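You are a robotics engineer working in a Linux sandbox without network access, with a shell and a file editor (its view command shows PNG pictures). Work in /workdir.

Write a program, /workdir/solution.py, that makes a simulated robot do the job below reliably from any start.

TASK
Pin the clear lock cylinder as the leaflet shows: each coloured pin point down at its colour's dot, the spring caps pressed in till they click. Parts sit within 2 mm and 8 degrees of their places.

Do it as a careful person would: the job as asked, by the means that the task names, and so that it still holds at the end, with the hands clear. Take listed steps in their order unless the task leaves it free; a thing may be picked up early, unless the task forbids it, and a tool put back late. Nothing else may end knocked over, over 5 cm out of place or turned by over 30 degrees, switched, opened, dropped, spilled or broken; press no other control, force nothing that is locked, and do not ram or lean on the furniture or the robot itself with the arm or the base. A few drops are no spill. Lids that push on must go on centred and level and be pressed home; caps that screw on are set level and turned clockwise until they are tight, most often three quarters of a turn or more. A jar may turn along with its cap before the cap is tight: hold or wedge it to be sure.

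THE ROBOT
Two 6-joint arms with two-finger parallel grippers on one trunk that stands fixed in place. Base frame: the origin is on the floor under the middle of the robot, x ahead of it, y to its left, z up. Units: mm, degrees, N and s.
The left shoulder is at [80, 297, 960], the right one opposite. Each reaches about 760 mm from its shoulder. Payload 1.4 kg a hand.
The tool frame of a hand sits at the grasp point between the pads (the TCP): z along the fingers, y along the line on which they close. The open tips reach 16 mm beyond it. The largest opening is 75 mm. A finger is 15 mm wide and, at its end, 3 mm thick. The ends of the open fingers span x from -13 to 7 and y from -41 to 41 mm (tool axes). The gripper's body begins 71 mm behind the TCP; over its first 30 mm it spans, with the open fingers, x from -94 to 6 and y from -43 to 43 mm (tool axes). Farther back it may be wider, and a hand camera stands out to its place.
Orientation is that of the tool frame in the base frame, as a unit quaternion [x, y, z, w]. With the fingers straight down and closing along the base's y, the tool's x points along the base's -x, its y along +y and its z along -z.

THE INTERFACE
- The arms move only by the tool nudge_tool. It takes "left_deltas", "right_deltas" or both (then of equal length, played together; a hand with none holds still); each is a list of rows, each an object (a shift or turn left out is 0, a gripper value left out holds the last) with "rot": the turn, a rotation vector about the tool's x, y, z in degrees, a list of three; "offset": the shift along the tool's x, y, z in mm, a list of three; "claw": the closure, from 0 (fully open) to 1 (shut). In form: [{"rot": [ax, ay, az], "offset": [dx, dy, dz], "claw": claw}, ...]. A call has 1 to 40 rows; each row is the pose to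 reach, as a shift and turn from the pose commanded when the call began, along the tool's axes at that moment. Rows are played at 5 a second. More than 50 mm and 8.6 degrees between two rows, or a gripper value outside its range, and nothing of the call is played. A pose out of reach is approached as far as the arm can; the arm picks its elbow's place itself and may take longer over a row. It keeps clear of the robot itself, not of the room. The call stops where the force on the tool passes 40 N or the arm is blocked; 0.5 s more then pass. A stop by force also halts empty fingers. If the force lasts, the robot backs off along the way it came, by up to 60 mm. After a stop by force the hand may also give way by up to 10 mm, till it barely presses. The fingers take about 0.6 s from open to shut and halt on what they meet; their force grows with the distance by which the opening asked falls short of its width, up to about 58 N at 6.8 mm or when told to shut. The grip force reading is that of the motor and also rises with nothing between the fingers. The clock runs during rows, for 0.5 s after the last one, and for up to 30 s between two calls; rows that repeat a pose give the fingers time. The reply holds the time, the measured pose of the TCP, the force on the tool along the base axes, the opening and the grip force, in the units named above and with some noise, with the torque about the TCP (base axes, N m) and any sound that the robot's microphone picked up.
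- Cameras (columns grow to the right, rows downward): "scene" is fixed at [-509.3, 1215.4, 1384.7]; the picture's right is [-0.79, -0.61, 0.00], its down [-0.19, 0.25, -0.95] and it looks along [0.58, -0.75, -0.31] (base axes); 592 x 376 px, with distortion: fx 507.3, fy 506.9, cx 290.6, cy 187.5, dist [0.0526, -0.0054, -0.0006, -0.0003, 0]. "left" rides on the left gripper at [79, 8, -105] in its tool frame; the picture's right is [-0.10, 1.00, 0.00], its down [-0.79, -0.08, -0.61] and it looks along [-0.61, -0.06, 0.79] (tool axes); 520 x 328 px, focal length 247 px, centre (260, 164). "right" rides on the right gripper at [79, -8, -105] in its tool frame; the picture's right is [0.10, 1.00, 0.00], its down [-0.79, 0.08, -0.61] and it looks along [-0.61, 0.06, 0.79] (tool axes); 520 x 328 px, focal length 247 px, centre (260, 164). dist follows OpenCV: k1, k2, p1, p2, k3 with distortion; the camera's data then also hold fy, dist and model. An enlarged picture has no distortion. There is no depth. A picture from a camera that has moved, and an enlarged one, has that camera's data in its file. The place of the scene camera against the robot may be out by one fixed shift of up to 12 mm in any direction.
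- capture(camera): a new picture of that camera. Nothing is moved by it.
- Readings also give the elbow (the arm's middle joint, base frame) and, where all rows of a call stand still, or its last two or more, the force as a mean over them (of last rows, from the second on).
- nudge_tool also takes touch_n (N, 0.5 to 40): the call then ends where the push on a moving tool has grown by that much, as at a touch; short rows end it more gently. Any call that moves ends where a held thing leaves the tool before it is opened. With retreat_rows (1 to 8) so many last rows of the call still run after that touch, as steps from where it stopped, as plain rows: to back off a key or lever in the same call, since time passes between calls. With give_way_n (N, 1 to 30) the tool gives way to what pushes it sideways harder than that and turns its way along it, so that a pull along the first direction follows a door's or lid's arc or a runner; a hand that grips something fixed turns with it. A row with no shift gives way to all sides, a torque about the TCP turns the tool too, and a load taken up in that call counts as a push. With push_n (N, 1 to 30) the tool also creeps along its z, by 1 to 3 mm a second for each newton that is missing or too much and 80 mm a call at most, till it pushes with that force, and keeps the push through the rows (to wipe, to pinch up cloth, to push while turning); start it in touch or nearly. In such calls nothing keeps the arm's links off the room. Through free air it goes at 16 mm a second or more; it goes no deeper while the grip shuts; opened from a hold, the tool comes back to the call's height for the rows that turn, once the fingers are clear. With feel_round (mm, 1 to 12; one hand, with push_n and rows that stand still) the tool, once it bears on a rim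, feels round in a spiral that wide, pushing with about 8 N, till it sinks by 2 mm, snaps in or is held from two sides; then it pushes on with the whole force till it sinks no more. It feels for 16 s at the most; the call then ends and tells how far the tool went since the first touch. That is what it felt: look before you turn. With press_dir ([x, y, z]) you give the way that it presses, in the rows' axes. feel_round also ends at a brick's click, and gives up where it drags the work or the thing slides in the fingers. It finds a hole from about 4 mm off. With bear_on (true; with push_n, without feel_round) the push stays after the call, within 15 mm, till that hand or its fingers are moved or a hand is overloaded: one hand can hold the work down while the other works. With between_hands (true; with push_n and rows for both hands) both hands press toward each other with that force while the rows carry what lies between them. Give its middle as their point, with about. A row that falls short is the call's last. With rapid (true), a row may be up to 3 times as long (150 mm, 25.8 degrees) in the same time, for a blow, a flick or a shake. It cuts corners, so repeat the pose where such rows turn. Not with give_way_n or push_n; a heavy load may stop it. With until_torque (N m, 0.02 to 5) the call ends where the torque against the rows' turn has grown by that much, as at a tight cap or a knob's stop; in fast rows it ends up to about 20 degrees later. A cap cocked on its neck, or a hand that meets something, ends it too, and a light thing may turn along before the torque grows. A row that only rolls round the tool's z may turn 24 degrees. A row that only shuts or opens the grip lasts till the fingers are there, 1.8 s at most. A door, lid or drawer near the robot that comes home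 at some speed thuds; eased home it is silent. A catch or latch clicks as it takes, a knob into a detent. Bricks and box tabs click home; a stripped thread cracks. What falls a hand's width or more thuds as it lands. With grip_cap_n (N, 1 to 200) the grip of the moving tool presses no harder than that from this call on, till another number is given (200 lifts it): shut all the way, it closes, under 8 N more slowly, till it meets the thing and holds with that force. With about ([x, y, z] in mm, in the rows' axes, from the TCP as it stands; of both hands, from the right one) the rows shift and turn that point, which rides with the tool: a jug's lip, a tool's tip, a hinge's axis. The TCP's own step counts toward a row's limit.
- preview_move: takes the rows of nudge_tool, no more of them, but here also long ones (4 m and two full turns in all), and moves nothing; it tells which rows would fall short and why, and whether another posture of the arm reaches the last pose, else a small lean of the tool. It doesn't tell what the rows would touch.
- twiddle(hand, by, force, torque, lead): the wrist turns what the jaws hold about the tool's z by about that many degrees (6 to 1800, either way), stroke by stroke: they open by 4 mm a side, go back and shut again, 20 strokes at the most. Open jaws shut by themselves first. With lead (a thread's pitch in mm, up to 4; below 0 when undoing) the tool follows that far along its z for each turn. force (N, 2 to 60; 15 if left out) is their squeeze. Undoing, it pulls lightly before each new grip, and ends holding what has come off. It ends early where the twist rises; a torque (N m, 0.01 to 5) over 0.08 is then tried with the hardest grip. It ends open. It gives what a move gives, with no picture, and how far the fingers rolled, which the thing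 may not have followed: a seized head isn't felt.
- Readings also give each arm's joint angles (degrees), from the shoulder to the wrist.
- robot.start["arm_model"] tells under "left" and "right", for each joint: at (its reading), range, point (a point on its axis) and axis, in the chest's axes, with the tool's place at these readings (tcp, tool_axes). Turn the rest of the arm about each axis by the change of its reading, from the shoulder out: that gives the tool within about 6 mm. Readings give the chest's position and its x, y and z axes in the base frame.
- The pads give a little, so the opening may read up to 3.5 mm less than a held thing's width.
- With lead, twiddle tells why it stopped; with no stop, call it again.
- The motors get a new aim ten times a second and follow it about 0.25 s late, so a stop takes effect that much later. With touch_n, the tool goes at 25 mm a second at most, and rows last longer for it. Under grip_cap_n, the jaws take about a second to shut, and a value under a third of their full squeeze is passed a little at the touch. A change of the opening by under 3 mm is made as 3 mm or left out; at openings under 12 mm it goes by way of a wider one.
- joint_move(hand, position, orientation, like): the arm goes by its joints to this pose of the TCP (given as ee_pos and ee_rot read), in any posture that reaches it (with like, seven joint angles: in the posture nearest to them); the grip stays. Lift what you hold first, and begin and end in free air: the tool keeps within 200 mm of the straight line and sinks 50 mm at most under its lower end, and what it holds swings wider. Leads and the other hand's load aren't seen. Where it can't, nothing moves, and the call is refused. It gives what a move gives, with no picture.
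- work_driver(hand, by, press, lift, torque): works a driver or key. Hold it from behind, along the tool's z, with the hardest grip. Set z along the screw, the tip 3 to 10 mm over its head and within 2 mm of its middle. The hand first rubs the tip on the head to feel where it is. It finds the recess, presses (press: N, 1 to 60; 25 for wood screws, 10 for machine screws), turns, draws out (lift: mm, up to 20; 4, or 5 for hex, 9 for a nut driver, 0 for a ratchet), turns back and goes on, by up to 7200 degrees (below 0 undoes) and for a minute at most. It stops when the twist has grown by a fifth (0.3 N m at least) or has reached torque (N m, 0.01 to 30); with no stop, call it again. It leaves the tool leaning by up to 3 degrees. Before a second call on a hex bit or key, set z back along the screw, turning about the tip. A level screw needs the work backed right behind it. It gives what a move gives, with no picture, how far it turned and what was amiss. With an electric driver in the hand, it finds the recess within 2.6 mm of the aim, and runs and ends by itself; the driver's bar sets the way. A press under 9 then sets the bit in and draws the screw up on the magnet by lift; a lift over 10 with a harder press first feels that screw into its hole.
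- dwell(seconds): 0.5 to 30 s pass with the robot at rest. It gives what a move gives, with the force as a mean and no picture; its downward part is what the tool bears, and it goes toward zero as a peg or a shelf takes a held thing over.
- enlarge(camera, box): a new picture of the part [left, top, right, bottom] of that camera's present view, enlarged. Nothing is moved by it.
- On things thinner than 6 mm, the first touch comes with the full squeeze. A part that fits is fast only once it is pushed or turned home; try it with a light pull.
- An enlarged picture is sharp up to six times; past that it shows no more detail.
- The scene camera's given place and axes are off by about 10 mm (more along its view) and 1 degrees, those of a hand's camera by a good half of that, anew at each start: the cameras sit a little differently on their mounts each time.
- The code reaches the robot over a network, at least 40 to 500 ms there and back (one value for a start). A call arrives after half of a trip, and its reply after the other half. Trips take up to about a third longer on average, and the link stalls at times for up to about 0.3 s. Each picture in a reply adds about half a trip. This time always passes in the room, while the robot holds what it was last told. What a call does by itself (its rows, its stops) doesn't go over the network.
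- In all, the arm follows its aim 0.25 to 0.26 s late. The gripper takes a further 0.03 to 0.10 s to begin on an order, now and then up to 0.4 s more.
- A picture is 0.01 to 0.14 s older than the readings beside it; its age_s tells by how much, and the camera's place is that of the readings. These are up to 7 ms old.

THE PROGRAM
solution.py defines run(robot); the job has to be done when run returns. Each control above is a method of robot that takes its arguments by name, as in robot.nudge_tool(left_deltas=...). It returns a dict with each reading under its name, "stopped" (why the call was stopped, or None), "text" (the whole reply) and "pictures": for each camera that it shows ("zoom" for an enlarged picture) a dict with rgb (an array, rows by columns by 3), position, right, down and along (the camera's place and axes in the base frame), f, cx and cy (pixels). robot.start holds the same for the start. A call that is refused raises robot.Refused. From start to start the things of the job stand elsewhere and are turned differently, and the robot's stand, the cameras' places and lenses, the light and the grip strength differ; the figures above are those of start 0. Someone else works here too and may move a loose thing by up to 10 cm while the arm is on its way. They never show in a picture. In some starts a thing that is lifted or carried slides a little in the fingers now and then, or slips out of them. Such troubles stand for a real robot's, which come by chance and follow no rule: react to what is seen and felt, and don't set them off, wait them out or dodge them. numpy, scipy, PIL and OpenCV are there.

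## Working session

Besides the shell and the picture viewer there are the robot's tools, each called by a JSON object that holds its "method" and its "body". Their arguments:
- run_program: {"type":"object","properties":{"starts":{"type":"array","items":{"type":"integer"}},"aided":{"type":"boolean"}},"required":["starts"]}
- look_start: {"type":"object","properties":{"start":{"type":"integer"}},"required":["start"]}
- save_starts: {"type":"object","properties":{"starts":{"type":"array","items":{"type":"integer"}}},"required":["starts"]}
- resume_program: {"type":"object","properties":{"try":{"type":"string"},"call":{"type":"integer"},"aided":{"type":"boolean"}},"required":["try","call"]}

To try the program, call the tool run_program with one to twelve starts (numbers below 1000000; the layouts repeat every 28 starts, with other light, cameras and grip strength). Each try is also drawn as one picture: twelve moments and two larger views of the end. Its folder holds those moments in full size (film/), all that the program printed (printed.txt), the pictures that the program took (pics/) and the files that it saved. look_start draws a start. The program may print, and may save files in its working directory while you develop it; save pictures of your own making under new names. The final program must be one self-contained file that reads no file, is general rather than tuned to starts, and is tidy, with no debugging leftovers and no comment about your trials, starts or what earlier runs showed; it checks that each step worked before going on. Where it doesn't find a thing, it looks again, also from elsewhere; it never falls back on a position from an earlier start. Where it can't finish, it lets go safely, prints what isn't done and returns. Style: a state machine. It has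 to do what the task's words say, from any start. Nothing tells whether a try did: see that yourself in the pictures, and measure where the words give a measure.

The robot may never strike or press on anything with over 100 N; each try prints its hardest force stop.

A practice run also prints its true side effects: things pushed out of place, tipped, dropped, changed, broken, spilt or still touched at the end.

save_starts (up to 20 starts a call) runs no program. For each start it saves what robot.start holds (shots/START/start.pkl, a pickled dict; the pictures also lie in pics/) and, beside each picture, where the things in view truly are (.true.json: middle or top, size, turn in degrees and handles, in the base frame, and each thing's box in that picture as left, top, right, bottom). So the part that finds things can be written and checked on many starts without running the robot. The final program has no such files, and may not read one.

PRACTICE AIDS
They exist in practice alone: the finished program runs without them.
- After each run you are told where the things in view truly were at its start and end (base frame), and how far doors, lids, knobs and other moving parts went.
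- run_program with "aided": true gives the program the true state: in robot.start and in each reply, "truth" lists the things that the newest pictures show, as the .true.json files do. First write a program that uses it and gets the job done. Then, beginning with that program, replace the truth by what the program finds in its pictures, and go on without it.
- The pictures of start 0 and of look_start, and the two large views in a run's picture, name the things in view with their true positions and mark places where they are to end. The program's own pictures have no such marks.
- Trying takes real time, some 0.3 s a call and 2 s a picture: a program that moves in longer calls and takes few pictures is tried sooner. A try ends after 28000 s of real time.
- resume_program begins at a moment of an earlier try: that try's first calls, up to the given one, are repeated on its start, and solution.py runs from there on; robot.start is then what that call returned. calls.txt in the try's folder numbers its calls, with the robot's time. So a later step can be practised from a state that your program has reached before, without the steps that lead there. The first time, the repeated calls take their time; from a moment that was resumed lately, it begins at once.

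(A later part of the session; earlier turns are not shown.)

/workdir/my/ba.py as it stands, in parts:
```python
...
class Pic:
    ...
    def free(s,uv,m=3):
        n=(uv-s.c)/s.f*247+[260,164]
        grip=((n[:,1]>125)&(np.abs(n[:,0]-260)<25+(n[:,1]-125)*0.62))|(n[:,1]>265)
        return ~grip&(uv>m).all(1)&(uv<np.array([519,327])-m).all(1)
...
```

View /workdir/my/a.png

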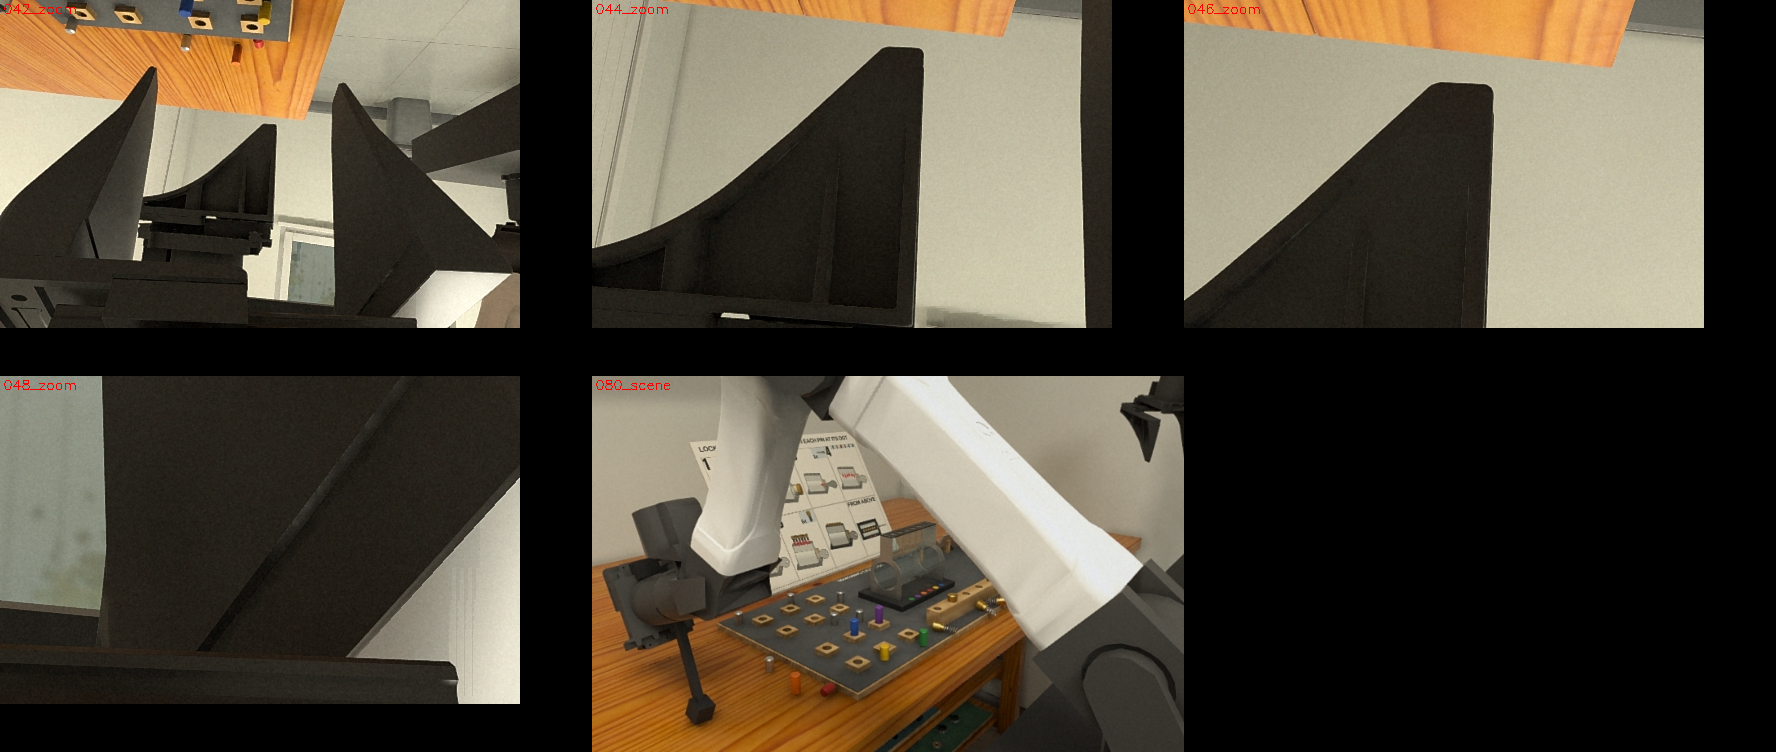

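```bash
cd /workdir; cat > src/a_base.py <<'E'
"""Pins the clear teaching lock cylinder: core, key, key pins, driver pins, spring caps.

All places are in the kit's frame: the origin lies on the bench under the middle of the
board, x points away from the robot, y to its left, z up (mm, degrees). Each hand finds
itself in that frame by fitting the kit's fixed edges to its camera's pictures.
"""
import itertools

import cv2
import numpy as np
from scipy.spatial.transform import Rotation

# ---------------------------------------------------------------- the kit

MAT_Z = 10.8
BOARD = (-160, 140, -300, 340)
BENCH_FRONT = -210
HOLDERS = [(x, y) for x in (-118, -60, 25, 83) for y in (185, 240, 295)]
HOLDER_Z = 19
RACK = [(-122, 118 - 42 * k) for k in range(6)]
RACK_Z = 38
LOCK_X, LOCK_FRONT, LOCK_BACK, LOCK_TOP = -5, -25, 105, 129
BORE_Z, BORE_R = 59, 25.5
CHAMBERS = [85 - 18 * k for k in range(6)]
DOT_X, DOT_Z = -47, 23.2
CRADLE_X, KEY_X = -105, 82
PIN_LENGTH = dict(red=19, yellow=22, green=25, orange=28, blue=31, purple=34)
LENGTH = dict(PIN_LENGTH, driver=20, cap=37)


def block(x, y, half_x, half_y, top, foot=0):
    return (x - half_x, y - half_y, foot, x + half_x, y + half_y, top)


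HOLDER_BLOCKS = [block(x, y, 12, 12, HOLDER_Z) for x, y in HOLDERS]
RACK_BLOCK = block(-122, 13, 12, 117, RACK_Z)
POSTS = ([block(CRADLE_X + s * 28.7, y, 3.1, 5, 39) for s in (-1, 1) for y in (-242, -145)]
         + [block(KEY_X + s * 6.3, y, 3, 4, 40) for s in (-1, 1) for y in (-214, -110)])
PLINTH = block(LOCK_X, 40, 50, 80, 23)
TOWER = block(LOCK_X, 40, 14, 65, LOCK_TOP)

# ---------------------------------------------------------------- geometry

EX, EY, EZ = np.eye(3)
inv = np.linalg.inv


def norm(v):
    return np.linalg.norm(v, axis=-1)


def unit(v):
    v = np.asarray(v, float)
    return v / np.maximum(norm(v)[..., None], 1e-9)


def turn(vector):
    return cv2.Rodrigues(np.radians(np.asarray(vector, float)))[0]


def turn_of(matrix):
    return np.degrees(Rotation.from_matrix(matrix[:3, :3]).as_rotvec())


def pose(rotation=np.eye(3), at=(0, 0, 0)):
    frame = np.eye(4)
    frame[:3, :3], frame[:3, 3] = rotation, at
    return frame


def twist(six):
    return pose(turn(six[3:]), six[:3])


def shifted(frame, by):
    return pose(at=by) @ frame


def apply(frame, points):
    return np.asarray(points) @ frame[:3, :3].T + frame[:3, 3]


def swing(a, b):
    """The least rotation that takes direction a to direction b."""
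    axis = np.cross(a, b)
    return turn(unit(axis) * np.degrees(np.arctan2(norm(axis), np.dot(a, b))))


def angle(a, b):
    return np.degrees(np.arccos(np.clip(np.dot(unit(a), unit(b)), -1, 1)))


def heading(v):
    return np.degrees(np.arctan2(v[1], v[0]))


def between(a, b, share):
    return pose(turn(share * turn_of(b[:3, :3] @ a[:3, :3].T)) @ a[:3, :3],
                a[:3, 3] + share * (b[:3, 3] - a[:3, 3]))


def attitude(azimuth, tilt=0, lean=0):
    """Tool axes: the camera faces the azimuth, the fingers tilt toward it and lean to its left."""
    return (turn([0, 0, azimuth]) @ turn([lean, 0, 0]) @ np.diag([-1., 1, -1])
            @ turn([0, -tilt, 0]))


def ground(point):
    on_board = BOARD[0] < point[0] < BOARD[1] and BOARD[2] < point[1] < BOARD[3]
    return MAT_Z if on_board else 0.0


# ---------------------------------------------------------------- arm kinematics

JOINT_LOW = np.array([-140, -85, 21, -85, -84, -114.])
JOINT_HIGH = np.array([140, 114, 170, 85, 84, 114.])
JOINT_AXIS = (2, 1, 1, 1, 2, 0)
JOINT_ZERO = (0, 0, 90, 0, 0, 0)
LINKS = ((0, 0, 0), (20, 0, 0), (0, 0, 264), (245, 0, 60), (74, 0, 0), (0, 0, 0))
FLANGE = pose(turn([0, 90, 0]), (166.3, 0, -44))
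LINK_MASS = np.array([0, 1.47, .98, .47, .4, .7])
LINK_MIDDLE = ((0, 0, 0), (0, 0, 130), (120, 0, 55), (60, 0, 50), (35, 0, 0), (80, 0, 0))


def link_frames(q):
    frame, frames = np.eye(4), []
    for value, axis, zero, link in zip(q, JOINT_AXIS, JOINT_ZERO, LINKS):
        frame = frame @ pose(turn(np.eye(3)[axis] * (value - zero)), link)
        frames.append(frame)
    return np.array(frames)


def forward(q):
    """The tool's pose, seen from the first joint's axis at shoulder height."""
    return link_frames(q)[-1] @ FLANGE


def inverse(tool):
    """Joint angles for one tool pose or a stack of them; NaN where out of reach."""
    flange = tool @ inv(FLANGE)
    wrist, axes = flange[..., :3, 3], flange[..., :3, :3]
    first = np.arctan2(wrist[..., 1], wrist[..., 0])
    cos, sin = np.cos(first)[..., None], np.sin(first)[..., None]
    out = cos * axes[..., 0, :] + sin * axes[..., 1, :]
    side = cos * axes[..., 1, :] - sin * axes[..., 0, :]
    pitch = np.arctan2(-axes[..., 2, 0], out[..., 0])
    reach = norm(wrist[..., :2]) - LINKS[1][0] - LINKS[4][0] * np.cos(pitch)
    rise = wrist[..., 2] + LINKS[4][0] * np.sin(pitch)
    upper, fore = norm(LINKS[2]), norm(LINKS[3])
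    with np.errstate(invalid='ignore'):
        bend = np.arccos((reach**2 + rise**2 - upper**2 - fore**2) / (2 * upper * fore))
    second = np.arctan2(reach, rise) - np.arctan2(fore * np.sin(bend), upper + fore * np.cos(bend))
    third = bend + np.arctan2(LINKS[3][2], LINKS[3][0])
    return np.degrees(np.stack([first, second, third, pitch - second - third + np.pi / 2,
                                np.arcsin(np.clip(side[..., 0], -1, 1)),
                                np.arctan2(-side[..., 2], side[..., 1])], -1))


def joint_room(q):
    """Degrees left to the nearest joint limit; negative where the pose can't be had."""
    return np.nan_to_num(np.minimum(q - JOINT_LOW, JOINT_HIGH - q), nan=-99).min(-1)


def gravity_torque(q):
    frames = link_frames(q)
    middles = np.array([apply(f, m) for f, m in zip(frames, LINK_MIDDLE)])
    return np.array([np.cross(LINK_MASS[i:] @ (middles[i:] - f[:3, 3]), -9.81e-3 * EZ)
                     @ f[:3, JOINT_AXIS[i]] for i, f in enumerate(frames)])


def jacobian(q, point=(0, 0, 0)):
    """Shift of a tool point and turn of the tool for one degree of each joint."""
    frames = link_frames(q)
    axes = frames[np.arange(6), :3, JOINT_AXIS]
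    levers = apply(frames[-1] @ FLANGE, point) - frames[:, :3, 3]
    return np.vstack([np.radians(np.cross(axes, levers)).T, axes.T])


E
cat > src/b_edges.py <<'E'
# ---------------------------------------------------------------- pictures and edge fitting

FINGER_FACE = 6
FINGER_Z = np.array([16, 10, 0, -10, -20, -30, -40, -50, -60, -71.])
FINGER_THICK = np.array([1.5, 2.3, 3.2, 4.3, 6.7, 11.2, 15.7, 20, 24, 24.])
FINGER_BACK = np.array([-2.5, -7, -15, -23, -31, -41, -52, -70, -94, -94.])


class View:
    """One picture, with the camera's pose and the pixels that the hand hides."""

    def __init__(self, picture, camera=None, hidden=()):
        self.rgb = picture['rgb']
        self.f = picture['f']
        self.centre = np.array([picture['cx'], picture['cy']]) - .5
        self.size = np.array(self.rgb.shape[1::-1])
        self.camera = camera
        self.free = np.ones(self.rgb.shape[:2], np.uint8)
        for body in hidden:
            hull = cv2.convexHull(np.clip(self.pixels(body), -2e4, 2e4).astype(np.int32))
            cv2.fillConvexPoly(self.free, hull, 0)

    @property
    def eye(self):
        return self.camera[:3, 3]

    def smooth(self):
        return cv2.GaussianBlur(self.rgb.astype(np.float32), (0, 0), .8)

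    def pixels(self, local):
        return local[..., :2] / np.maximum(local[..., 2:], 1) * self.f + self.centre

    def project(self, points):
        return self.pixels((np.asarray(points) - self.eye) @ self.camera[:3, :3])

    def ray(self, pixel):
        flat = (np.asarray(pixel, float) - self.centre) / self.f
        return unit(np.concatenate([flat, np.ones_like(flat[..., :1])], -1) @ self.camera[:3, :3].T)

    def at_height(self, pixel, z):
        ray = self.ray(pixel)
        return self.eye + ray * ((z - self.eye[2]) / np.minimum(ray[..., 2], -1e-3))[..., None]

    def scale(self, point):
        """Pixels to the millimetre at a point."""
        return self.f / np.maximum((np.asarray(point) - self.eye) @ self.camera[:3, 2], 1)

    def shows(self, pixel, margin=3):
        inside = ((pixel > margin) & (pixel < self.size - 1 - margin)).all(-1)
        index = np.clip(pixel, 0, self.size - 1).astype(int)
        return inside & (self.free[index[..., 1], index[..., 0]] > 0)


def sample(image, pixels):
    pixels = np.asarray(pixels, np.float32)
    flat = pixels.reshape(-1, 2)
    padded = np.resize(flat, (len(flat) // 512 + 1, 512, 2))
    values = cv2.remap(image, padded, None, cv2.INTER_LINEAR, borderMode=cv2.BORDER_REPLICATE)
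    values = values.reshape(-1, *image.shape[2:])[:len(flat)]
    return values.reshape(*pixels.shape[:-1], *image.shape[2:])


def behind(points, eye, boxes):
    """Which points a box (low corner, high corner) hides from the eye."""
    boxes = np.asarray(boxes, float)
    way = (eye - points)[:, None] + 1e-9
    a = (boxes[:, :3] + .3 - points[:, None]) / way
    b = (boxes[:, 3:] - .3 - points[:, None]) / way
    near, far = np.minimum(a, b).max(2), np.maximum(a, b).min(2)
    return ((near < far) & (far > 0) & (near < 1)).any(1)


class Edges:
    """Points on a model's edges: place, tangent, brighter side and the two faces' normals."""

    def __init__(self):
        self.rows = np.zeros((0, 5, 3))

    def add(self, points, tangents, faces, bright=(0, 0, 0)):
        new = np.stack(np.broadcast_arrays(points, unit(tangents), bright, faces[0], faces[-1]), 1)
        self.rows = np.concatenate([self.rows, new])

    def line(self, a, b, count, faces, bright=(0, 0, 0)):
        points = np.linspace(a, b, count + 2)[1:-1]
        self.add(points, np.subtract(b, a), faces, bright)

    def circle(self, middle, radius, normal, count, outside=0):
        a = np.arange(count)[:, None] * 2 * np.pi / count
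        u = unit(np.cross(normal, (.3, .5, .8)))
        out = np.cos(a) * u + np.sin(a) * np.cross(normal, u)
        self.add(middle + radius * out, np.cross(normal, out), [normal], outside * out)

    def box(self, box, spacing, outside=0, uprights=0):
        x0, y0, _, x1, y1, z = box
        corners, sides = [(x0, y0), (x1, y0), (x1, y1), (x0, y1)], [-EY, EX, EY, -EX]
        for i in range(4):
            a, b = np.array([*corners[i], z]), np.array([*corners[i - 3], z])
            self.line(a, b, max(1, int(norm(a - b) / spacing)), [EZ, sides[i]], outside * sides[i])
            if uprights:
                self.line([*corners[i], MAT_Z + 5], a, uprights, [sides[i - 1], sides[i]])

    def facing(self, eye):
        toward = eye - self.rows[:, :1]
        return self.rows[((toward * self.rows[:, 3:]).sum(2) > 0).any(1), :3]


SCREENS = [*HOLDER_BLOCKS, RACK_BLOCK, *POSTS, PLINTH, TOWER, block(LOCK_X, 40, 29, 64, 78)]


def kit_edges():
    edges = Edges()
    edges.box((BOARD[0] + 1, BOARD[2] + 1, 0, BOARD[1] - 1, BOARD[3] - 1, MAT_Z), 12, 1)
    for box in HOLDER_BLOCKS:
        edges.box(box, 8, -1)
    for box in [RACK_BLOCK, *POSTS]:
        edges.box(box, 8, -1, 4)
    for x, y in HOLDERS:
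        edges.circle((x, y, HOLDER_Z), 6.5, EZ, 10, 1)
    for x, y in RACK:
        edges.circle((x, y, RACK_Z), 6.3, EZ, 8, 1)
    edges.box(PLINTH, 12)
    edges.box(TOWER, 6)
    for y in CHAMBERS:
        edges.circle((DOT_X, y, DOT_Z), 5, EZ, 12, -1)
        edges.circle((LOCK_X, y, LOCK_TOP), 6.3, EZ, 12)
    for y, normal in ((LOCK_FRONT, -EY), (LOCK_BACK, EY)):
        edges.circle((LOCK_X, y, BORE_Z), BORE_R, normal, 24)
        for s in (-1, 1):
            edges.line((LOCK_X + s * 14, y, 92), (LOCK_X + s * 14, y, LOCK_TOP), 7, [normal])
            edges.line((LOCK_X + s * 34, y, 23), (LOCK_X + s * 34, y, BORE_Z), 6, [normal])
    return edges


KIT_EDGES = kit_edges()


class Trace:
    """A rigid model's edges in one view. place(x) takes them into the camera's frame."""

    STEP = .5

    def __init__(self, view, image, rows, place, x):
        self.view, self.place = view, place
        frame = place(x)
        at = view.pixels(apply(frame, rows[:, 0]))
        seen = view.shows(at)
        rows, self.at = rows[seen], at[seen]
        self.points = rows[:, 0]
        along = unit(view.pixels(apply(frame, rows[:, 0] + .1 * rows[:, 1])) - self.at)
        self.across, self.along = along[:, ::-1] * (1, -1), along
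        bright = view.pixels(apply(frame, rows[:, 0] + .1 * rows[:, 2])) - self.at
        self.sign = np.sign((bright * self.across).sum(1)) * rows[:, 2].any(1)
        self.slopes = np.stack([self.offsets(x + .01 * e) / .01 for e in np.eye(len(x))], 1)
        self.image = image

    def offsets(self, x):
        moved = self.view.pixels(apply(self.place(x), self.points))
        return ((moved - self.at) * self.across).sum(1)

    def contrast(self, reach):
        """Edge strength across each point, from -reach to reach pixels."""
        steps = np.arange(-reach - self.STEP, reach + 1.1 * self.STEP, self.STEP)
        line = self.at[:, None] + self.across[:, None] * steps[:, None]
        values = sum(sample(self.image, line + k * self.along[:, None]) for k in (-1.2, 0, 1.2)) / 3
        strength = norm(values[:, 2:] - values[:, :-2])
        rising = values[:, 2:].max(2) - values[:, :-2].max(2)
        return strength * np.where(rising * self.sign[:, None] < 0, .1, 1)


def best_guess(contrast, slopes, spread, reach, draws=500):
    """Searches the prior for the step that lays most points on edges."""
    rng = np.random.default_rng(0)
    ridge = np.maximum(contrast - .7 * cv2.blur(contrast, (17, 1)), 0)
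    reward = (ridge / (ridge + 5)).astype(np.float32)
    pick = rng.permutation(len(slopes))[:260]
    reward, slopes = reward[pick], slopes[pick]
    root, rows = np.linalg.cholesky(spread), np.arange(len(pick))
    best = np.zeros((1, len(spread)))
    for width in (1, .5, .25, .12):
        tries = best[rng.integers(len(best), size=draws)]
        tries = np.vstack([best, tries + width * rng.normal(size=tries.shape)])
        blurred = cv2.GaussianBlur(reward, (0, 1), max(1, width * reach * .3), sigmaY=.1)
        index = np.rint((tries @ root.T @ slopes.T + reach) / Trace.STEP).astype(int)
        within = (index >= 0) & (index < reward.shape[1])
        score = (blurred[rows, np.clip(index, 0, reward.shape[1] - 1)] * within).mean(1)
        best = tries[np.argsort(.002 * (tries**2).sum(1) - score)[:12]]
    return root @ best[0]


def nearest_edges(contrast, reach):
    """For each point the offset of its edge and how much that edge counts."""
    steps = np.arange(contrast.shape[1]) * Trace.STEP - reach
    left, middle, right = contrast[:, :-2], contrast[:, 1:-1], contrast[:, 2:]
    merit = np.sqrt(middle) * (middle >= left) * (middle > right) * np.exp(-(steps[1:-1] / reach)**2)
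    rows, peak = np.arange(len(contrast)), merit.argmax(1)
    a, b, c = left[rows, peak], middle[rows, peak], right[rows, peak]
    fine = np.clip(.5 * (a - c) / np.minimum(a - 2 * b + c, -1e-6), -1, 1)
    return steps[peak + 1] + Trace.STEP * fine, np.clip((b - 3) / 10, 0, 1) * (merit.max(1) > 0)


def fit_edges(views, outline, place, spread, search=True, slack=.7):
    """Fits a model to edges in the views.

    x is the model's unknown step, with prior covariance spread; place(x, view) is the model's
    pose in the view's camera and outline(eye, x, view) its edges as seen from there.
    Returns x, the information that the pictures gave, and the share of points on edges.
    """
    x, images = np.zeros(len(spread)), [view.smooth() for view in views]

    def trace():
        traces = [Trace(view, image, outline(inv(place(x, view))[:3, 3], x, view),
                        lambda step, view=view: place(step, view), x)
                  for view, image in zip(views, images)]
        return traces, np.concatenate([t.slopes for t in traces])

    traces, slopes = trace()
    if len(slopes) < 12:
        return x, np.zeros_like(spread), 0.
    doubt = np.percentile(np.sqrt((slopes @ spread * slopes).sum(1)), 80)
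    if search and doubt > .8:
        reach = int(np.clip(3 * doubt, 3, 30))
        x = best_guess(np.concatenate([t.contrast(reach) for t in traces]), slopes, spread, reach)
    for reach in (4, 3, 2, 2):
        traces, slopes = trace()
        if len(slopes) < 12:
            return x, np.zeros_like(spread), 0.
        miss, trust = nearest_edges(np.concatenate([t.contrast(reach) for t in traces]), reach)
        step = np.zeros_like(x)
        for _ in range(3):
            left = miss - slopes @ step
            weight = trust / (1 + (left / (.5 * reach * slack))**2)**2 / slack**2
            information = slopes.T @ (slopes * weight[:, None])
            step = np.linalg.solve(information + inv(spread),
                                   slopes.T @ (weight * miss) - inv(spread) @ x)
        x = x + step
    return x, information, float(np.mean(np.sqrt(trust) * (np.abs(left) < 1.2 * slack)))


def fit_camera(views, camera, spread):
    """Corrects a camera's pose by the kit's fixed edges."""
    def outline(eye, x, view):
        rows = KIT_EDGES.facing(eye)
        rows = rows[view.shows(view.pixels(apply(place(x, view), rows[:, 0])))]
        return rows[~behind(rows[:, 0], eye, SCREENS)]

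    def place(x, view):
        return inv(camera @ twist(x))

    return fit_edges(views, outline, place, spread)


def round_spots(view):
    """Small ellipses in a picture: column, row, long diameter, and whether dark inside."""
    value = cv2.resize(view.smooth().max(2), None, fx=2, fy=2, interpolation=cv2.INTER_CUBIC)
    found = []
    for level in range(50, 240, 18):
        contours, nesting = cv2.findContours((value > level).astype(np.uint8), cv2.RETR_CCOMP,
                                             cv2.CHAIN_APPROX_NONE)
        for k, contour in enumerate(contours):
            if not 18 < len(contour) < 200:
                continue
            middle, axes, slant = cv2.fitEllipse(contour)
            if not 4 < min(axes) > max(axes) / 4:
                continue
            radii = norm((contour[:, 0] - middle) @ turn([0, 0, slant])[:2, :2] * 2 / axes)
            if np.abs(radii - 1).max() * min(axes) < 2.4:
                found.append((*(np.array(middle) - .5) / 2, max(axes) / 2, nesting[0, k, 3] >= 0))
    found, spots = np.array(found).reshape(-1, 4), []
    while len(found):
        same = norm(found[:, :2] - found[0, :2]) < 2
        if same.sum() > 1:
            spots.append(np.median(found[same], 0))
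        found = found[~same]
    return np.array(spots).reshape(-1, 4)


MARKS = np.array([(x, y, HOLDER_Z) for x, y in HOLDERS] + [(x, y, RACK_Z) for x, y in RACK]
                 + [(DOT_X, y, DOT_Z) for y in CHAMBERS], float)
MARK_IS_HOLE = MARKS[:, 0] != DOT_X


def find_kit(view):
    """The camera's pose from the kit's holes and dots, given only its rough height and slope."""
    spots, guesses = round_spots(view), {}
    alike = (spots[:, 3:] == MARK_IS_HOLE)
    loose = np.diag(1 / np.array([30, 30, 30, 4, 4, 4.])**2)
    for spot, mark in zip(*np.nonzero(alike)):
        start = shifted(view.camera, MARKS[mark] - view.at_height(spots[spot, :2], MARKS[mark, 2]))
        if not 7 < spots[spot, 2] * apply(inv(start), MARKS[mark])[2] / view.f < 18:
            continue
        x = np.zeros(6)
        for reach in (8, 8, 6, 4, 2):
            at, *moved = [view.pixels(apply(inv(start @ twist(x + .01 * e)), MARKS))
                          for e in np.eye(7, 6, -1)]
            i, j = np.nonzero(alike & (norm(spots[:, None, :2] - at) < reach))
            if len(i) < 3:
                break
            slopes = ((np.stack(moved, -1) - at[..., None]) / .01)[j].reshape(-1, 6)
            x = x + np.linalg.solve(slopes.T @ slopes + loose,
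                                    slopes.T @ (spots[i, :2] - at[j]).ravel() - loose @ x)
        if len(i) >= 7:
            guesses[tuple(i), tuple(j)] = start @ twist(x)
    best, best_share = None, .45
    for pairs in sorted(guesses, key=lambda pairs: -len(pairs[0]))[:4]:
        x, _, share = fit_camera([view], guesses[pairs], np.diag([2, 2, 2, .4, .4, .4])**2)
        if share > best_share:
            best, best_share = guesses[pairs] @ twist(x), share
    return best


def finger_slices(gap, margin=0.):
    """The corners of both fingers' cross-sections, tip first: [finger, slice, corner, xyz]."""
    return np.array([[[(x, side * y, z + margin * (z == FINGER_Z[0]))
                       for x in (back - margin, FINGER_FACE + margin)
                       for y in (gap / 2 - margin, gap / 2 + thick + margin)]
                      for z, thick, back in zip(FINGER_Z, FINGER_THICK, FINGER_BACK)]
                     for side in (-1, 1)])


def hand_hulls(gap, margin):
    """Convex pieces of the hand, in tool axes."""
    body = np.array(list(itertools.product((-94, 9), (-48, 48), (-59, -100))), float)
    return [body] + [np.vstack(finger[k:k + 2]) for finger in finger_slices(gap, margin)
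                     for k in range(len(FINGER_Z) - 1)]


def finger_edges(gap):
    """The fingers' outline as their own camera sees it."""
    edges = Edges()
    for side, finger in zip((-1, 1), finger_slices(gap)):
        for k in range(7):
            edges.line(finger[k, 3], finger[k + 1, 3], 5, [EX], side * EY)
        if gap > 50:
            edges.line(finger[0, 0], finger[0, 2], 5, [EX], EZ)
            for k in range(3):
                edges.line(finger[k, 0], finger[k + 1, 0], 5, [EX], EZ)
    return edges.rows[:, :3]


E
cat > src/d_arm.py <<'E'
# ---------------------------------------------------------------- one arm

FULL_GAP = 75
STIFFNESS = np.radians([80, 80, 80, 12, 12, 12])       # N m for each degree of a joint


class Trouble(Exception):
    """A step did not work out."""


class Arm:
    """One arm with its camera: learns where the hand truly is and moves it in the kit's frame."""

    # What the arm's readings leave out: joint zeros, camera mount, shoulder place, sag,
    # play, and a remainder that fades as the joints move on.
    ZERO, MOUNT, SHOULDER, SAG, PLAY, REST = (slice(6 * k, 6 * k + 6) for k in range(6))
    USUAL = np.r_[np.zeros(18), 0, .05, .02, .5, .4, 0, -.17, -.05, 0, -.03, -.03, -.06, np.zeros(6)]
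    DOUBT = np.r_[.6, .6, .6, 3, 3, 3, 5, 5, 6, 1, 1, 1, 15, 15, 15, .4, .4, 4,
                  .001, .05, .1, .3, .3, .001, .08, .03, .03, .04, .04, .04,
                  .12, .05, .05, .1, .1, .1]

    def __init__(self, robot, name):
        self.robot, self.name = robot, name
        self.side = 1 if name == 'left' else -1
        start = robot.start
        first_joint = np.array(start['arm_model'][name]['point'][0]) * (1, 1, 0)
        self.shoulder = pose(at=np.round(start['chest position']) + first_joint)
        self.in_kit = None
        self.errors, self.spread = self.USUAL.copy(), np.diag(self.DOUBT**2)
        self.friction = np.array([.25, .85, .55, .65, .5, .4])
        self.droop = np.zeros(6)
        self.way = np.zeros(6)
        self.q = self.aim = self.joints(start)
        self.gap = start[name + '_finger_gap']
        self.reply = start
        picture = start['pictures'][name]
        axes = Rotation.from_matrix(np.array([picture[k] for k in ('right', 'down', 'along')]).T)
        self.mount = inv(self.read_pose(start)) @ pose(axes.as_matrix(), picture['position'])
        self.lens = self.mount.copy()
        self.held = None

    # ---- readings

    def read_pose(self, reply):
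        return pose(Rotation.from_quat(reply[self.name + '_ee_rot']).as_matrix(),
                    reply[self.name + '_ee_pos'])

    def joints(self, reply):
        """The joint angles, made finer by the tool's pose in the same reply."""
        a, s = reply[self.name + '_joint angles'], self.side
        q = np.array([-s * a[0], a[1], a[3], a[4], s * (a[5] - 90), -s * a[6]])
        model, read = self.shoulder @ forward(q), self.read_pose(reply)
        weight = 1 / np.array([.08, .08, .08, .04, .04, .04])
        miss = weight * np.r_[read[:3, 3] - model[:3, 3], turn_of(read @ inv(model))]
        slopes = jacobian(q) * weight[:, None]
        return q + np.linalg.solve(slopes.T @ slopes + np.eye(6) / .035**2, slopes.T @ miss)

    def note(self, reply):
        q = self.joints(reply)
        moved = q - self.q
        self.way = np.clip(self.way + moved * (np.abs(moved) > .04) / .15, -1, 1)
        keep = np.ones(len(self.errors))
        keep[self.REST] = np.exp(-.01 - np.abs(moved) / 3 - np.abs(moved).max() / 20)
        self.errors = self.errors * keep
        self.spread = self.spread * np.outer(keep, keep) + np.diag((1 - keep**2) * self.DOUBT**2)
        self.q, self.gap, self.reply = q, reply[self.name + '_finger_gap'], reply

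    def strain(self):
        """How far each joint is held off its aim, beyond what friction explains."""
        off = self.aim + self.droop - self.q
        return off - np.clip(off, -1.3 * self.friction, 1.3 * self.friction)

    # ---- where the hand truly is

    def bent(self, q, errors, torque):
        return (q + errors[self.ZERO] + errors[self.SAG] * torque + errors[self.PLAY] * self.way
                + errors[self.REST] - .07 * self.strain())

    def camera(self, errors=None, torque=None):
        errors = self.errors if errors is None else errors
        torque = gravity_torque(self.q) if torque is None else torque
        return (self.in_kit @ twist(errors[self.SHOULDER]) @ forward(self.bent(self.q, errors, torque))
                @ self.mount @ twist(errors[self.MOUNT]))

    def ends(self):
        """The fixed frames before and after the arm's chain of joints."""
        return (self.in_kit @ twist(self.errors[self.SHOULDER]),
                self.mount @ twist(self.errors[self.MOUNT]) @ inv(self.lens))

    def tool(self, q=None):
        """The true pose of the tool, now or at other joint readings."""
        q = self.q if q is None else q
        root, tip = self.ends()
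        return root @ forward(self.bent(q, self.errors, gravity_torque(q))) @ tip

    def solve(self, tool):
        """The joint readings at which the tool truly has a pose (roughly, for a stack of poses)."""
        root, tip = self.ends()
        q = inverse(inv(root) @ tool @ inv(tip))
        near = q - self.errors[self.ZERO] if q.ndim == 1 and not np.isnan(q).any() else self.q
        return q - self.bent(0, self.errors, gravity_torque(near))

    def camera_slopes(self):
        torque = gravity_torque(self.q)
        back = inv(self.camera(torque=torque))
        steps = np.array([back @ self.camera(self.errors + .001 * e, torque)
                          for e in np.eye(len(self.errors))])
        return np.c_[steps[:, :3, 3], np.degrees(steps[:, (2, 0, 1), (1, 2, 0)])].T / .001

    def learn(self, seen, information):
        """Takes a camera pose, found with this much information, into the arm's errors."""
        noise = inv(information + 1e-6 * np.eye(6)) + np.diag([.1, .1, .1, .02, .02, .02])**2
        before = self.errors
        for _ in range(3):
            slopes, step = self.camera_slopes(), inv(self.camera()) @ seen
            miss = np.r_[step[:3, 3], turn_of(step)]
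            gain = self.spread @ slopes.T @ inv(slopes @ self.spread @ slopes.T + noise)
            self.errors = before + gain @ (miss + slopes @ (self.errors - before))
            if norm(miss) < 3:
                break
        self.spread = self.spread - gain @ slopes @ self.spread
        self.spread = (self.spread + self.spread.T) / 2

    # ---- looking

    def view_of(self, picture):
        margin = 7 if np.array_equal(self.lens, self.mount) else 1
        hidden = [apply(inv(self.lens), hull) for hull in hand_hulls(self.gap, margin)]
        return View(picture, None if self.in_kit is None else self.camera(), hidden)

    def snap(self):
        return self.view_of(self.robot.capture(camera=self.name)['pictures'][self.name])

    def enlarge(self, pixel, times):
        size = np.array(self.robot.start['pictures'][self.name]['rgb'].shape[1::-1])
        half = size / times / 2
        middle = np.clip(pixel, half, size - half)
        box = np.rint(np.r_[middle - half, middle + half]).astype(int).tolist()
        return self.view_of(self.robot.enlarge(camera=self.name, box=box)['pictures']['zoom'])

    def close_up(self, wide, point, span):
        """An enlarged view, span mm high, round a point of the wide view."""
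        return self.enlarge(wide.project(point), np.clip(wide.size[1] / span / wide.scale(point), 1.2, 6))

    def locate(self, views):
        """Corrects the hand's place by views taken just now; tells whether they matched the kit."""
        slopes, camera = self.camera_slopes(), self.camera()
        spread = slopes @ self.spread @ slopes.T + np.diag([.15, .15, .15, .03, .03, .03])**2
        for widen in (1, 12):
            x, information, self.match = fit_camera(views, camera, spread * widen)
            if self.match > .42:
                break
        else:
            return False
        if widen > 1:
            self.spread[self.REST, self.REST] += widen * np.diag(self.DOUBT[self.REST]**2)
        unbiased = x + np.linalg.solve(information + 1e-3 * np.eye(6), inv(spread * widen) @ x)
        self.learn(camera @ twist(unbiased), information)
        for view in views:
            view.camera = self.camera()
        return True

    def look(self):
        view = self.snap()
        self.locate([view])
        return view

    # ---- moving

    def anchor(self):
        """Makes the present pose the commanded one, so that the aim is known exactly."""
        here = self.shoulder @ forward(self.q)
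        self.aim = self.q
        try:
            self.note(self.robot.joint_move(
                hand=self.name, position=here[:3, 3].tolist(),
                orientation=Rotation.from_matrix(here[:3, :3]).as_quat().tolist(),
                like=self.reply[self.name + '_joint angles']))
        except self.robot.Refused:
            pass

    def play(self, aims, gap=None, **options):
        """Sends joint aims as rows; tells whether all of them were played."""
        for first in range(0, len(aims), 40):
            batch, back = aims[first:first + 40], inv(forward(self.aim))
            steps = [back @ forward(aim) for aim in batch]
            rows = [dict(rot=turn_of(s).tolist(), offset=s[:3, 3].tolist()) for s in steps]
            if gap is not None:
                for row in rows:
                    row['claw'] = float(np.clip(1 - gap / FULL_GAP, 0, 1))
            reply = self.robot.nudge_tool(**{self.name + '_deltas': rows}, **options)
            self.aim = batch[-1]
            self.note(reply)
            if reply['stopped'] or 'short by' in reply['text']:
                self.anchor()
                return False
        return True

    def follow(self, path, gap=None, push=np.zeros(6)):
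        """Takes the joints along a path, aiming past it by what friction holds them back."""
        aims, at = [], self.q
        lead = np.clip((self.aim + self.droop - self.q) / self.friction, -.5, .5)
        path = np.array(path)
        moving = np.abs(path - at).max(0) > .03
        for k, q in enumerate(path):
            ahead = path[min(k + 1, len(path) - 1)] - at
            lead = np.where(moving & (np.abs(ahead) > .01), np.sign(ahead), lead)
            aims.append(q - self.droop + lead * self.friction + push)
            at = q
        return self.play(aims, gap)

    def travel(self, goal, gap=None, pace=30):
        """Goes by the joints to other joint readings, easing in and out."""
        poses = [forward(self.q + (goal - self.q) * s) for s in np.linspace(0, 1, 9)]
        stride = max(max(norm(a[:3, 3] - b[:3, 3]) / pace, norm(turn_of(inv(a) @ b)) * 5 / pace)
                     for a, b in zip(poses, poses[1:]))
        return self.follow([self.q + (goal - self.q) * s for s in eased(8 * stride)], gap)

    def glide(self, goal, pace=12, gap=None):
        """Takes the tool along a straight line to a pose."""
        here = self.tool()
        rows = max(norm(goal[:3, 3] - here[:3, 3]) / pace, norm(turn_of(inv(here) @ goal)) / 4)
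        path = [self.solve(between(here, goal, s)) for s in eased(rows)]
        if joint_room(np.array(path)).min() < -2.5:
            raise Trouble(f'the {self.name} hand cannot reach')
        return self.follow(path, gap)

    def miss(self, goal, point):
        here = self.tool()
        return np.r_[apply(goal, point) - apply(here, point), turn_of(goal @ inv(here))]

    def trim(self, goal, point=(0, 0, 0), within=(.6, .6, 1.2), turned=1.2, tries=6):
        """Works a point of the tool to its goal with the few joints that serve best.

        A joint at rest jumps when it breaks free, so each one that moves adds some scatter.
        """
        weight = 1 / np.r_[within, np.broadcast_to(turned, 3)]
        extra = np.zeros(6)
        for _ in range(tries):
            miss = self.miss(goal, point) * weight
            if np.abs(miss).max() < 1:
                return True
            axes = np.kron(np.eye(2), self.ends()[0][:3, :3])
            step = fewest_joints(axes @ jacobian(self.q, point) * weight[:, None], miss,
                                 .17 * self.friction)
            before, way = self.q, np.sign(step)
            extra = np.where(extra * way > 0, extra, 0)
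            resting = np.clip(self.aim + self.droop - self.q, -.5 * self.friction, .5 * self.friction)
            aim = self.q - self.droop + np.where(way, step + way * self.friction + extra, resting)
            if not self.play([aim - .5 * step, aim - .15 * step, aim]):
                return False
            extra += np.where((self.q - before) * way < .3 * np.abs(step), .2 * way * self.friction, 0)
        return np.abs(self.miss(goal, point) * weight).max() < 1

    def grip(self, gap, force=200):
        self.play([self.aim], gap, grip_cap_n=force)


def eased(rows):
    """Shares of a way that would take so many rows at full pace, with a soft start and end."""
    count = int(np.ceil(rows)) + 3
    speed = np.minimum(1, np.minimum(np.arange(1, count + 1) / 2.5, np.arange(count, 0, -1) / 4.5))
    return np.cumsum(speed) / speed.sum()


def fewest_joints(slopes, miss, scatter):
    """The joint step with the least expected miss, counting each moved joint's scatter."""
    best, least = None, np.inf
    for chosen in list(itertools.product((0, 1), repeat=6))[1:]:
        used = slopes * chosen
        step = np.linalg.solve(used.T @ used + .02 * np.eye(6), used.T @ miss)
        stuck = np.abs(step) < 1.2 * scatter
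        cost = ((miss - used @ step)**2).sum() + ((used * scatter * (1 + stuck))**2).sum()
        if cost < least:
            best, least = step, cost
    return best


E
cat > src/dev.py <<'E'
# ---- development harness (not part of the final program)
import sys as _sys, pickle as _pk, time as _tm, os as _os, traceback as _tb
np.set_printoptions(precision=2,suppress=True,linewidth=220)
cv2.setNumThreads(1)
class Rec:
    def __init__(s,robot):
        s._r=robot;s.start=robot.start;s.Refused=robot.Refused;s.n=0;s.truth=robot.start.get('truth');s._f=open('log.pk','wb');s.t=0
        _pk.dump(('start',{},robot.start),s._f)
    def __getattr__(s,name):
        if name.startswith('_'): raise AttributeError(name)
        def f(**k):
            s.n+=1
            try: r=getattr(s._r,name)(**k)
            except s.Refused as e: print('#%d REFUSED'%s.n,name,e);raise
            s.truth=r.get('truth',s.truth);s.t=r.get('time',s.t)
            _pk.dump((name,k,{**r,'pictures':{}}),s._f)
            if r['stopped'] or 'short by' in r['text']: print('#%d STOP'%s.n,r['stopped'],[l for l in r['text'].split('\n') if 'short' in l])
            for l in r['text'].split('\n'):
                if 'sound' in l or 'heard' in l: print('#%d'%s.n,l)
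            return r
        return f
def dev(main):
    def run(robot):
        out=_sys.stdout;_sys.stdout=open('out.txt','w',buffering=1);t=_tm.time();global R;R=Rec(robot)
        try: main(R)
        except Exception: _tb.print_exc(file=_sys.stdout);print('CRASH',_tb.format_exc()[-300:],file=out)
        print('calls',R.n,'real %.0f cpu %.0f'%(_tm.time()-t,_tm.process_time()));R._f.close();_sys.stdout=out
    return run
def D(*a): print('#%d'%R.n,*[round(float(x),2) if isinstance(x,(float,np.floating)) else x for x in a])
def save(name,obj): _pk.dump(obj,open(name+'.pkl','wb'))
def vd(v): return dict(v.__dict__)
E
cat src/a_base.py src/b_edges.py src/d_arm.py src/dev.py - > solution.py <<'E'
@dev
def run(robot):
    arms=[Arm(robot,'left'),Arm(robot,'right')]
    PARK=lambda a:np.array([45*a.side,0,100,70,0,0.])
    for a in arms: a.anchor();a.travel(PARK(a),0)
    F=[];V=[]
    for a in arms:
        for az in (-25,-40,-10):
            a.travel(np.array([az*a.side-(10 if a.side<0 else 0)*a.side,22,88,76,0,0.]))
            v=a.snap();v.camera=shifted(a.shoulder@forward(a.q)@a.mount,(0,0,-740))
            c=find_kit(v);D('kit',c is not None)
            if c is not None: break
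        a.in_kit=shifted(a.shoulder,c[:3,3]-v.camera[:3,3]-(0,0,740))
        x,I,sh=fit_camera([v],c,np.diag([1,1,1,.2,.2,.2])**2);a.learn(c@twist(x),I);D(sh,a.in_kit[:3,3])
        rng=np.random.default_rng(0);n=0
        while n<10:
            aim=np.array([rng.uniform(-120,0),rng.uniform(100,260) if a.side>0 else rng.uniform(-120,60),11])
            Rr=attitude(rng.uniform(-100,100),rng.uniform(-25,15),rng.normal()*8);d=Rr@[-0.45,0,0.89];c=Rr@[79,0,-105]
            q=a.solve(pose(Rr,aim+d*(rng.uniform(185,220)+c[2]-11)/d[2]-c))
            if joint_room(q)<2 or q[2]>135 or abs(q[4])>40 or np.abs(q-a.q).max()>25+10*n: continue
            g=[0,75,55][n%3];n+=1;a.travel(q,g);b=a.tool();v=a.look();D(a.name,'dq',a.q-q,'match',a.match,'corr',(inv(b)@a.tool())[:3,3]);V.append(vd(v))
            z=a.enlarge((260,185),2.2);F.append((a.name,a.gap,a.mount,vd(z)))
        D(a.errors.reshape(-1,6))
        T=pose(attitude(-35*a.side,35),(-5,40,185))
        a.travel(a.solve(T),12)
        for rep in range(8):
            T=pose(attitude(-35*a.side,35),(-5,40+rng.normal()*20,165))
            a.glide(shifted(T,(0,0,25)));a.glide(T,5);m=a.miss(T,(0,0,20));n0=robot.n
            okk=a.trim(T,(0,0,20),(.5,.5,1.2));m1=a.miss(T,(0,0,20));n1=robot.n;V.append(vd(a.look()))
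            D('glide',m[:3],'trim',okk,n1-n0,m1[:3],'seen',a.miss(T,(0,0,20)),a.match)
        a.glide(shifted(T,(0,0,40)));a.travel(PARK(a))
    save('F',F);save('V',V)
E
```

```text
(no output)
```

{"method": "run_program", "body": {"starts": [9,4]}}

```text
start 9: the program ran to its end; ended at 191 s after 138 calls; force stops 0; side effects: none; picture: runs/010_start9/film.png
truly, at the start (base frame, mm): cylinder core middle [395.0, -204.0, 780.0], turned -90.0 degrees; giant key middle [582.0, -181.0, 780.0], turned -90.0 degrees; green key pin middle [411.0, 199.0, 763.0], turned 64.0 degrees; driver pin middle [533.0, 346.0, 750.0], turned 56.0 degrees; purple key pin middle [476.0, 163.0, 768.0], turned 42.0 degrees; driver pin middle [498.0, 250.0, 761.0], turned -150.0 degrees; orange key pin middle [472.0, 352.0, 754.0], turned -44.0 degrees; driver pin middle [506.0, 193.0, 761.0], turned 167.0 degrees; red key pin middle [380.0, 387.0, 750.0], turned 137.0 degrees; driver pin middle [563.0, 318.0, 761.0], turned 37.0 degrees; yellow key pin middle [341.0, 260.0, 762.0], turned -176.0 degrees; driver pin middle [583.0, 240.0, 761.0], turned -90.0 degrees; blue key pin middle [468.0, 222.0, 766.0], turned 74.0 degrees; driver pin middle [623.0, 204.0, 761.0], turned 177.0 degrees; spring cap middle [330.0, 123.0, 754.0], turned -178.0 degrees; spring cap middle [343.0, 93.0, 757.0], turned 139.0 degrees
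truly, at the end (base frame, mm): cylinder core middle [395.0, -204.0, 780.0], turned -90.0 degrees; giant key middle [582.0, -181.0, 780.0], turned -90.0 degrees; green key pin middle [411.0, 199.0, 763.0], turned 64.0 degrees; driver pin middle [533.0, 346.0, 750.0], turned 56.0 degrees; purple key pin middle [476.0, 163.0, 768.0], turned 42.0 degrees; driver pin middle [498.0, 250.0, 761.0], turned -150.0 degrees; orange key pin middle [472.0, 352.0, 754.0], turned -44.0 degrees; driver pin middle [506.0, 193.0, 761.0], turned 167.0 degrees; red key pin middle [380.0, 387.0, 750.0], turned 137.0 degrees; driver pin middle [563.0, 318.0, 761.0], turned 37.0 degrees; yellow key pin middle [341.0, 260.0, 762.0], turned -176.0 degrees; driver pin middle [583.0, 240.0, 761.0], turned -90.0 degrees; blue key pin middle [468.0, 222.0, 766.0], turned 74.0 degrees; driver pin middle [623.0, 204.0, 761.0], turned 177.0 degrees; spring cap middle [330.0, 123.0, 754.0], turned -178.0 degrees; spring cap middle [343.0, 93.0, 757.0], turned 139.0 degrees

start 4: the program ran to its end; ended at 47 s after 36 calls; force stops 0; side effects: none; picture: runs/010_start4/film.png
truly, at the start (base frame, mm): cylinder core middle [461.0, -386.0, 777.0], turned 73.0 degrees; giant key middle [582.0, -331.0, 780.0], turned -90.0 degrees; green key pin middle [375.0, -1.0, 763.0], turned -20.0 degrees; driver pin middle [559.0, 158.0, 761.0], turned 39.0 degrees; purple key pin middle [440.0, 35.0, 768.0], turned -90.0 degrees; driver pin middle [493.0, 100.0, 757.0], turned 71.0 degrees; orange key pin middle [464.0, 203.0, 754.0], turned -29.0 degrees; driver pin middle [501.0, 53.0, 761.0], turned -6.0 degrees; red key pin middle [379.0, 198.0, 750.0], turned -28.0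 degrees; driver pin middle [619.0, 228.0, 750.0], turned -27.0 degrees; yellow key pin middle [346.0, 120.0, 762.0], turned -136.0 degrees; driver pin middle [583.0, 90.0, 761.0], turned -90.0 degrees; blue key pin middle [440.0, 90.0, 766.0], turned -90.0 degrees; driver pin middle [612.0, 13.0, 761.0], turned 117.0 degrees; spring cap middle [378.0, -32.0, 771.0], turned -90.0 degrees; spring cap middle [348.0, -73.0, 758.0], turned 107.0 degrees
truly, at the end (base frame, mm): cylinder core middle [461.0, -386.0, 777.0], turned 73.0 degrees; giant key middle [582.0, -331.0, 780.0], turned -90.0 degrees; green key pin middle [375.0, -1.0, 763.0], turned -20.0 degrees; driver pin middle [559.0, 158.0, 761.0], turned 39.0 degrees; purple key pin middle [440.0, 35.0, 768.0], turned -90.0 degrees; driver pin middle [493.0, 100.0, 757.0], turned 71.0 degrees; orange key pin middle [464.0, 203.0, 754.0], turned -29.0 degrees; driver pin middle [501.0, 53.0, 761.0], turned -6.0 degrees; red key pin middle [379.0, 198.0, 750.0], turned -28.0 degrees; driver pin middle [619.0, 228.0, 750.0], turned -27.0 degrees; yellow key pin middle [346.0, 120.0, 762.0], turned -136.0 degrees; driver pin middle [583.0, 90.0, 761.0], turned -90.0 degrees; blue key pin middle [440.0, 90.0, 766.0], turned -90.0 degrees; driver pin middle [612.0, 13.0, 761.0], turned 117.0 degrees; spring cap middle [378.0, -32.0, 771.0], turned -90.0 degrees; spring cap middle [348.0, -73.0, 758.0], turned 107.0 degrees
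  r = _umath_linalg.det(a, signature=signature)
CRASH ~~^^^^^^^^^^^^^^^^^^^^^^^^
    raise LinAlgError("SVD did not converge")
numpy.linalg.LinAlgError: SVD did not converge
```

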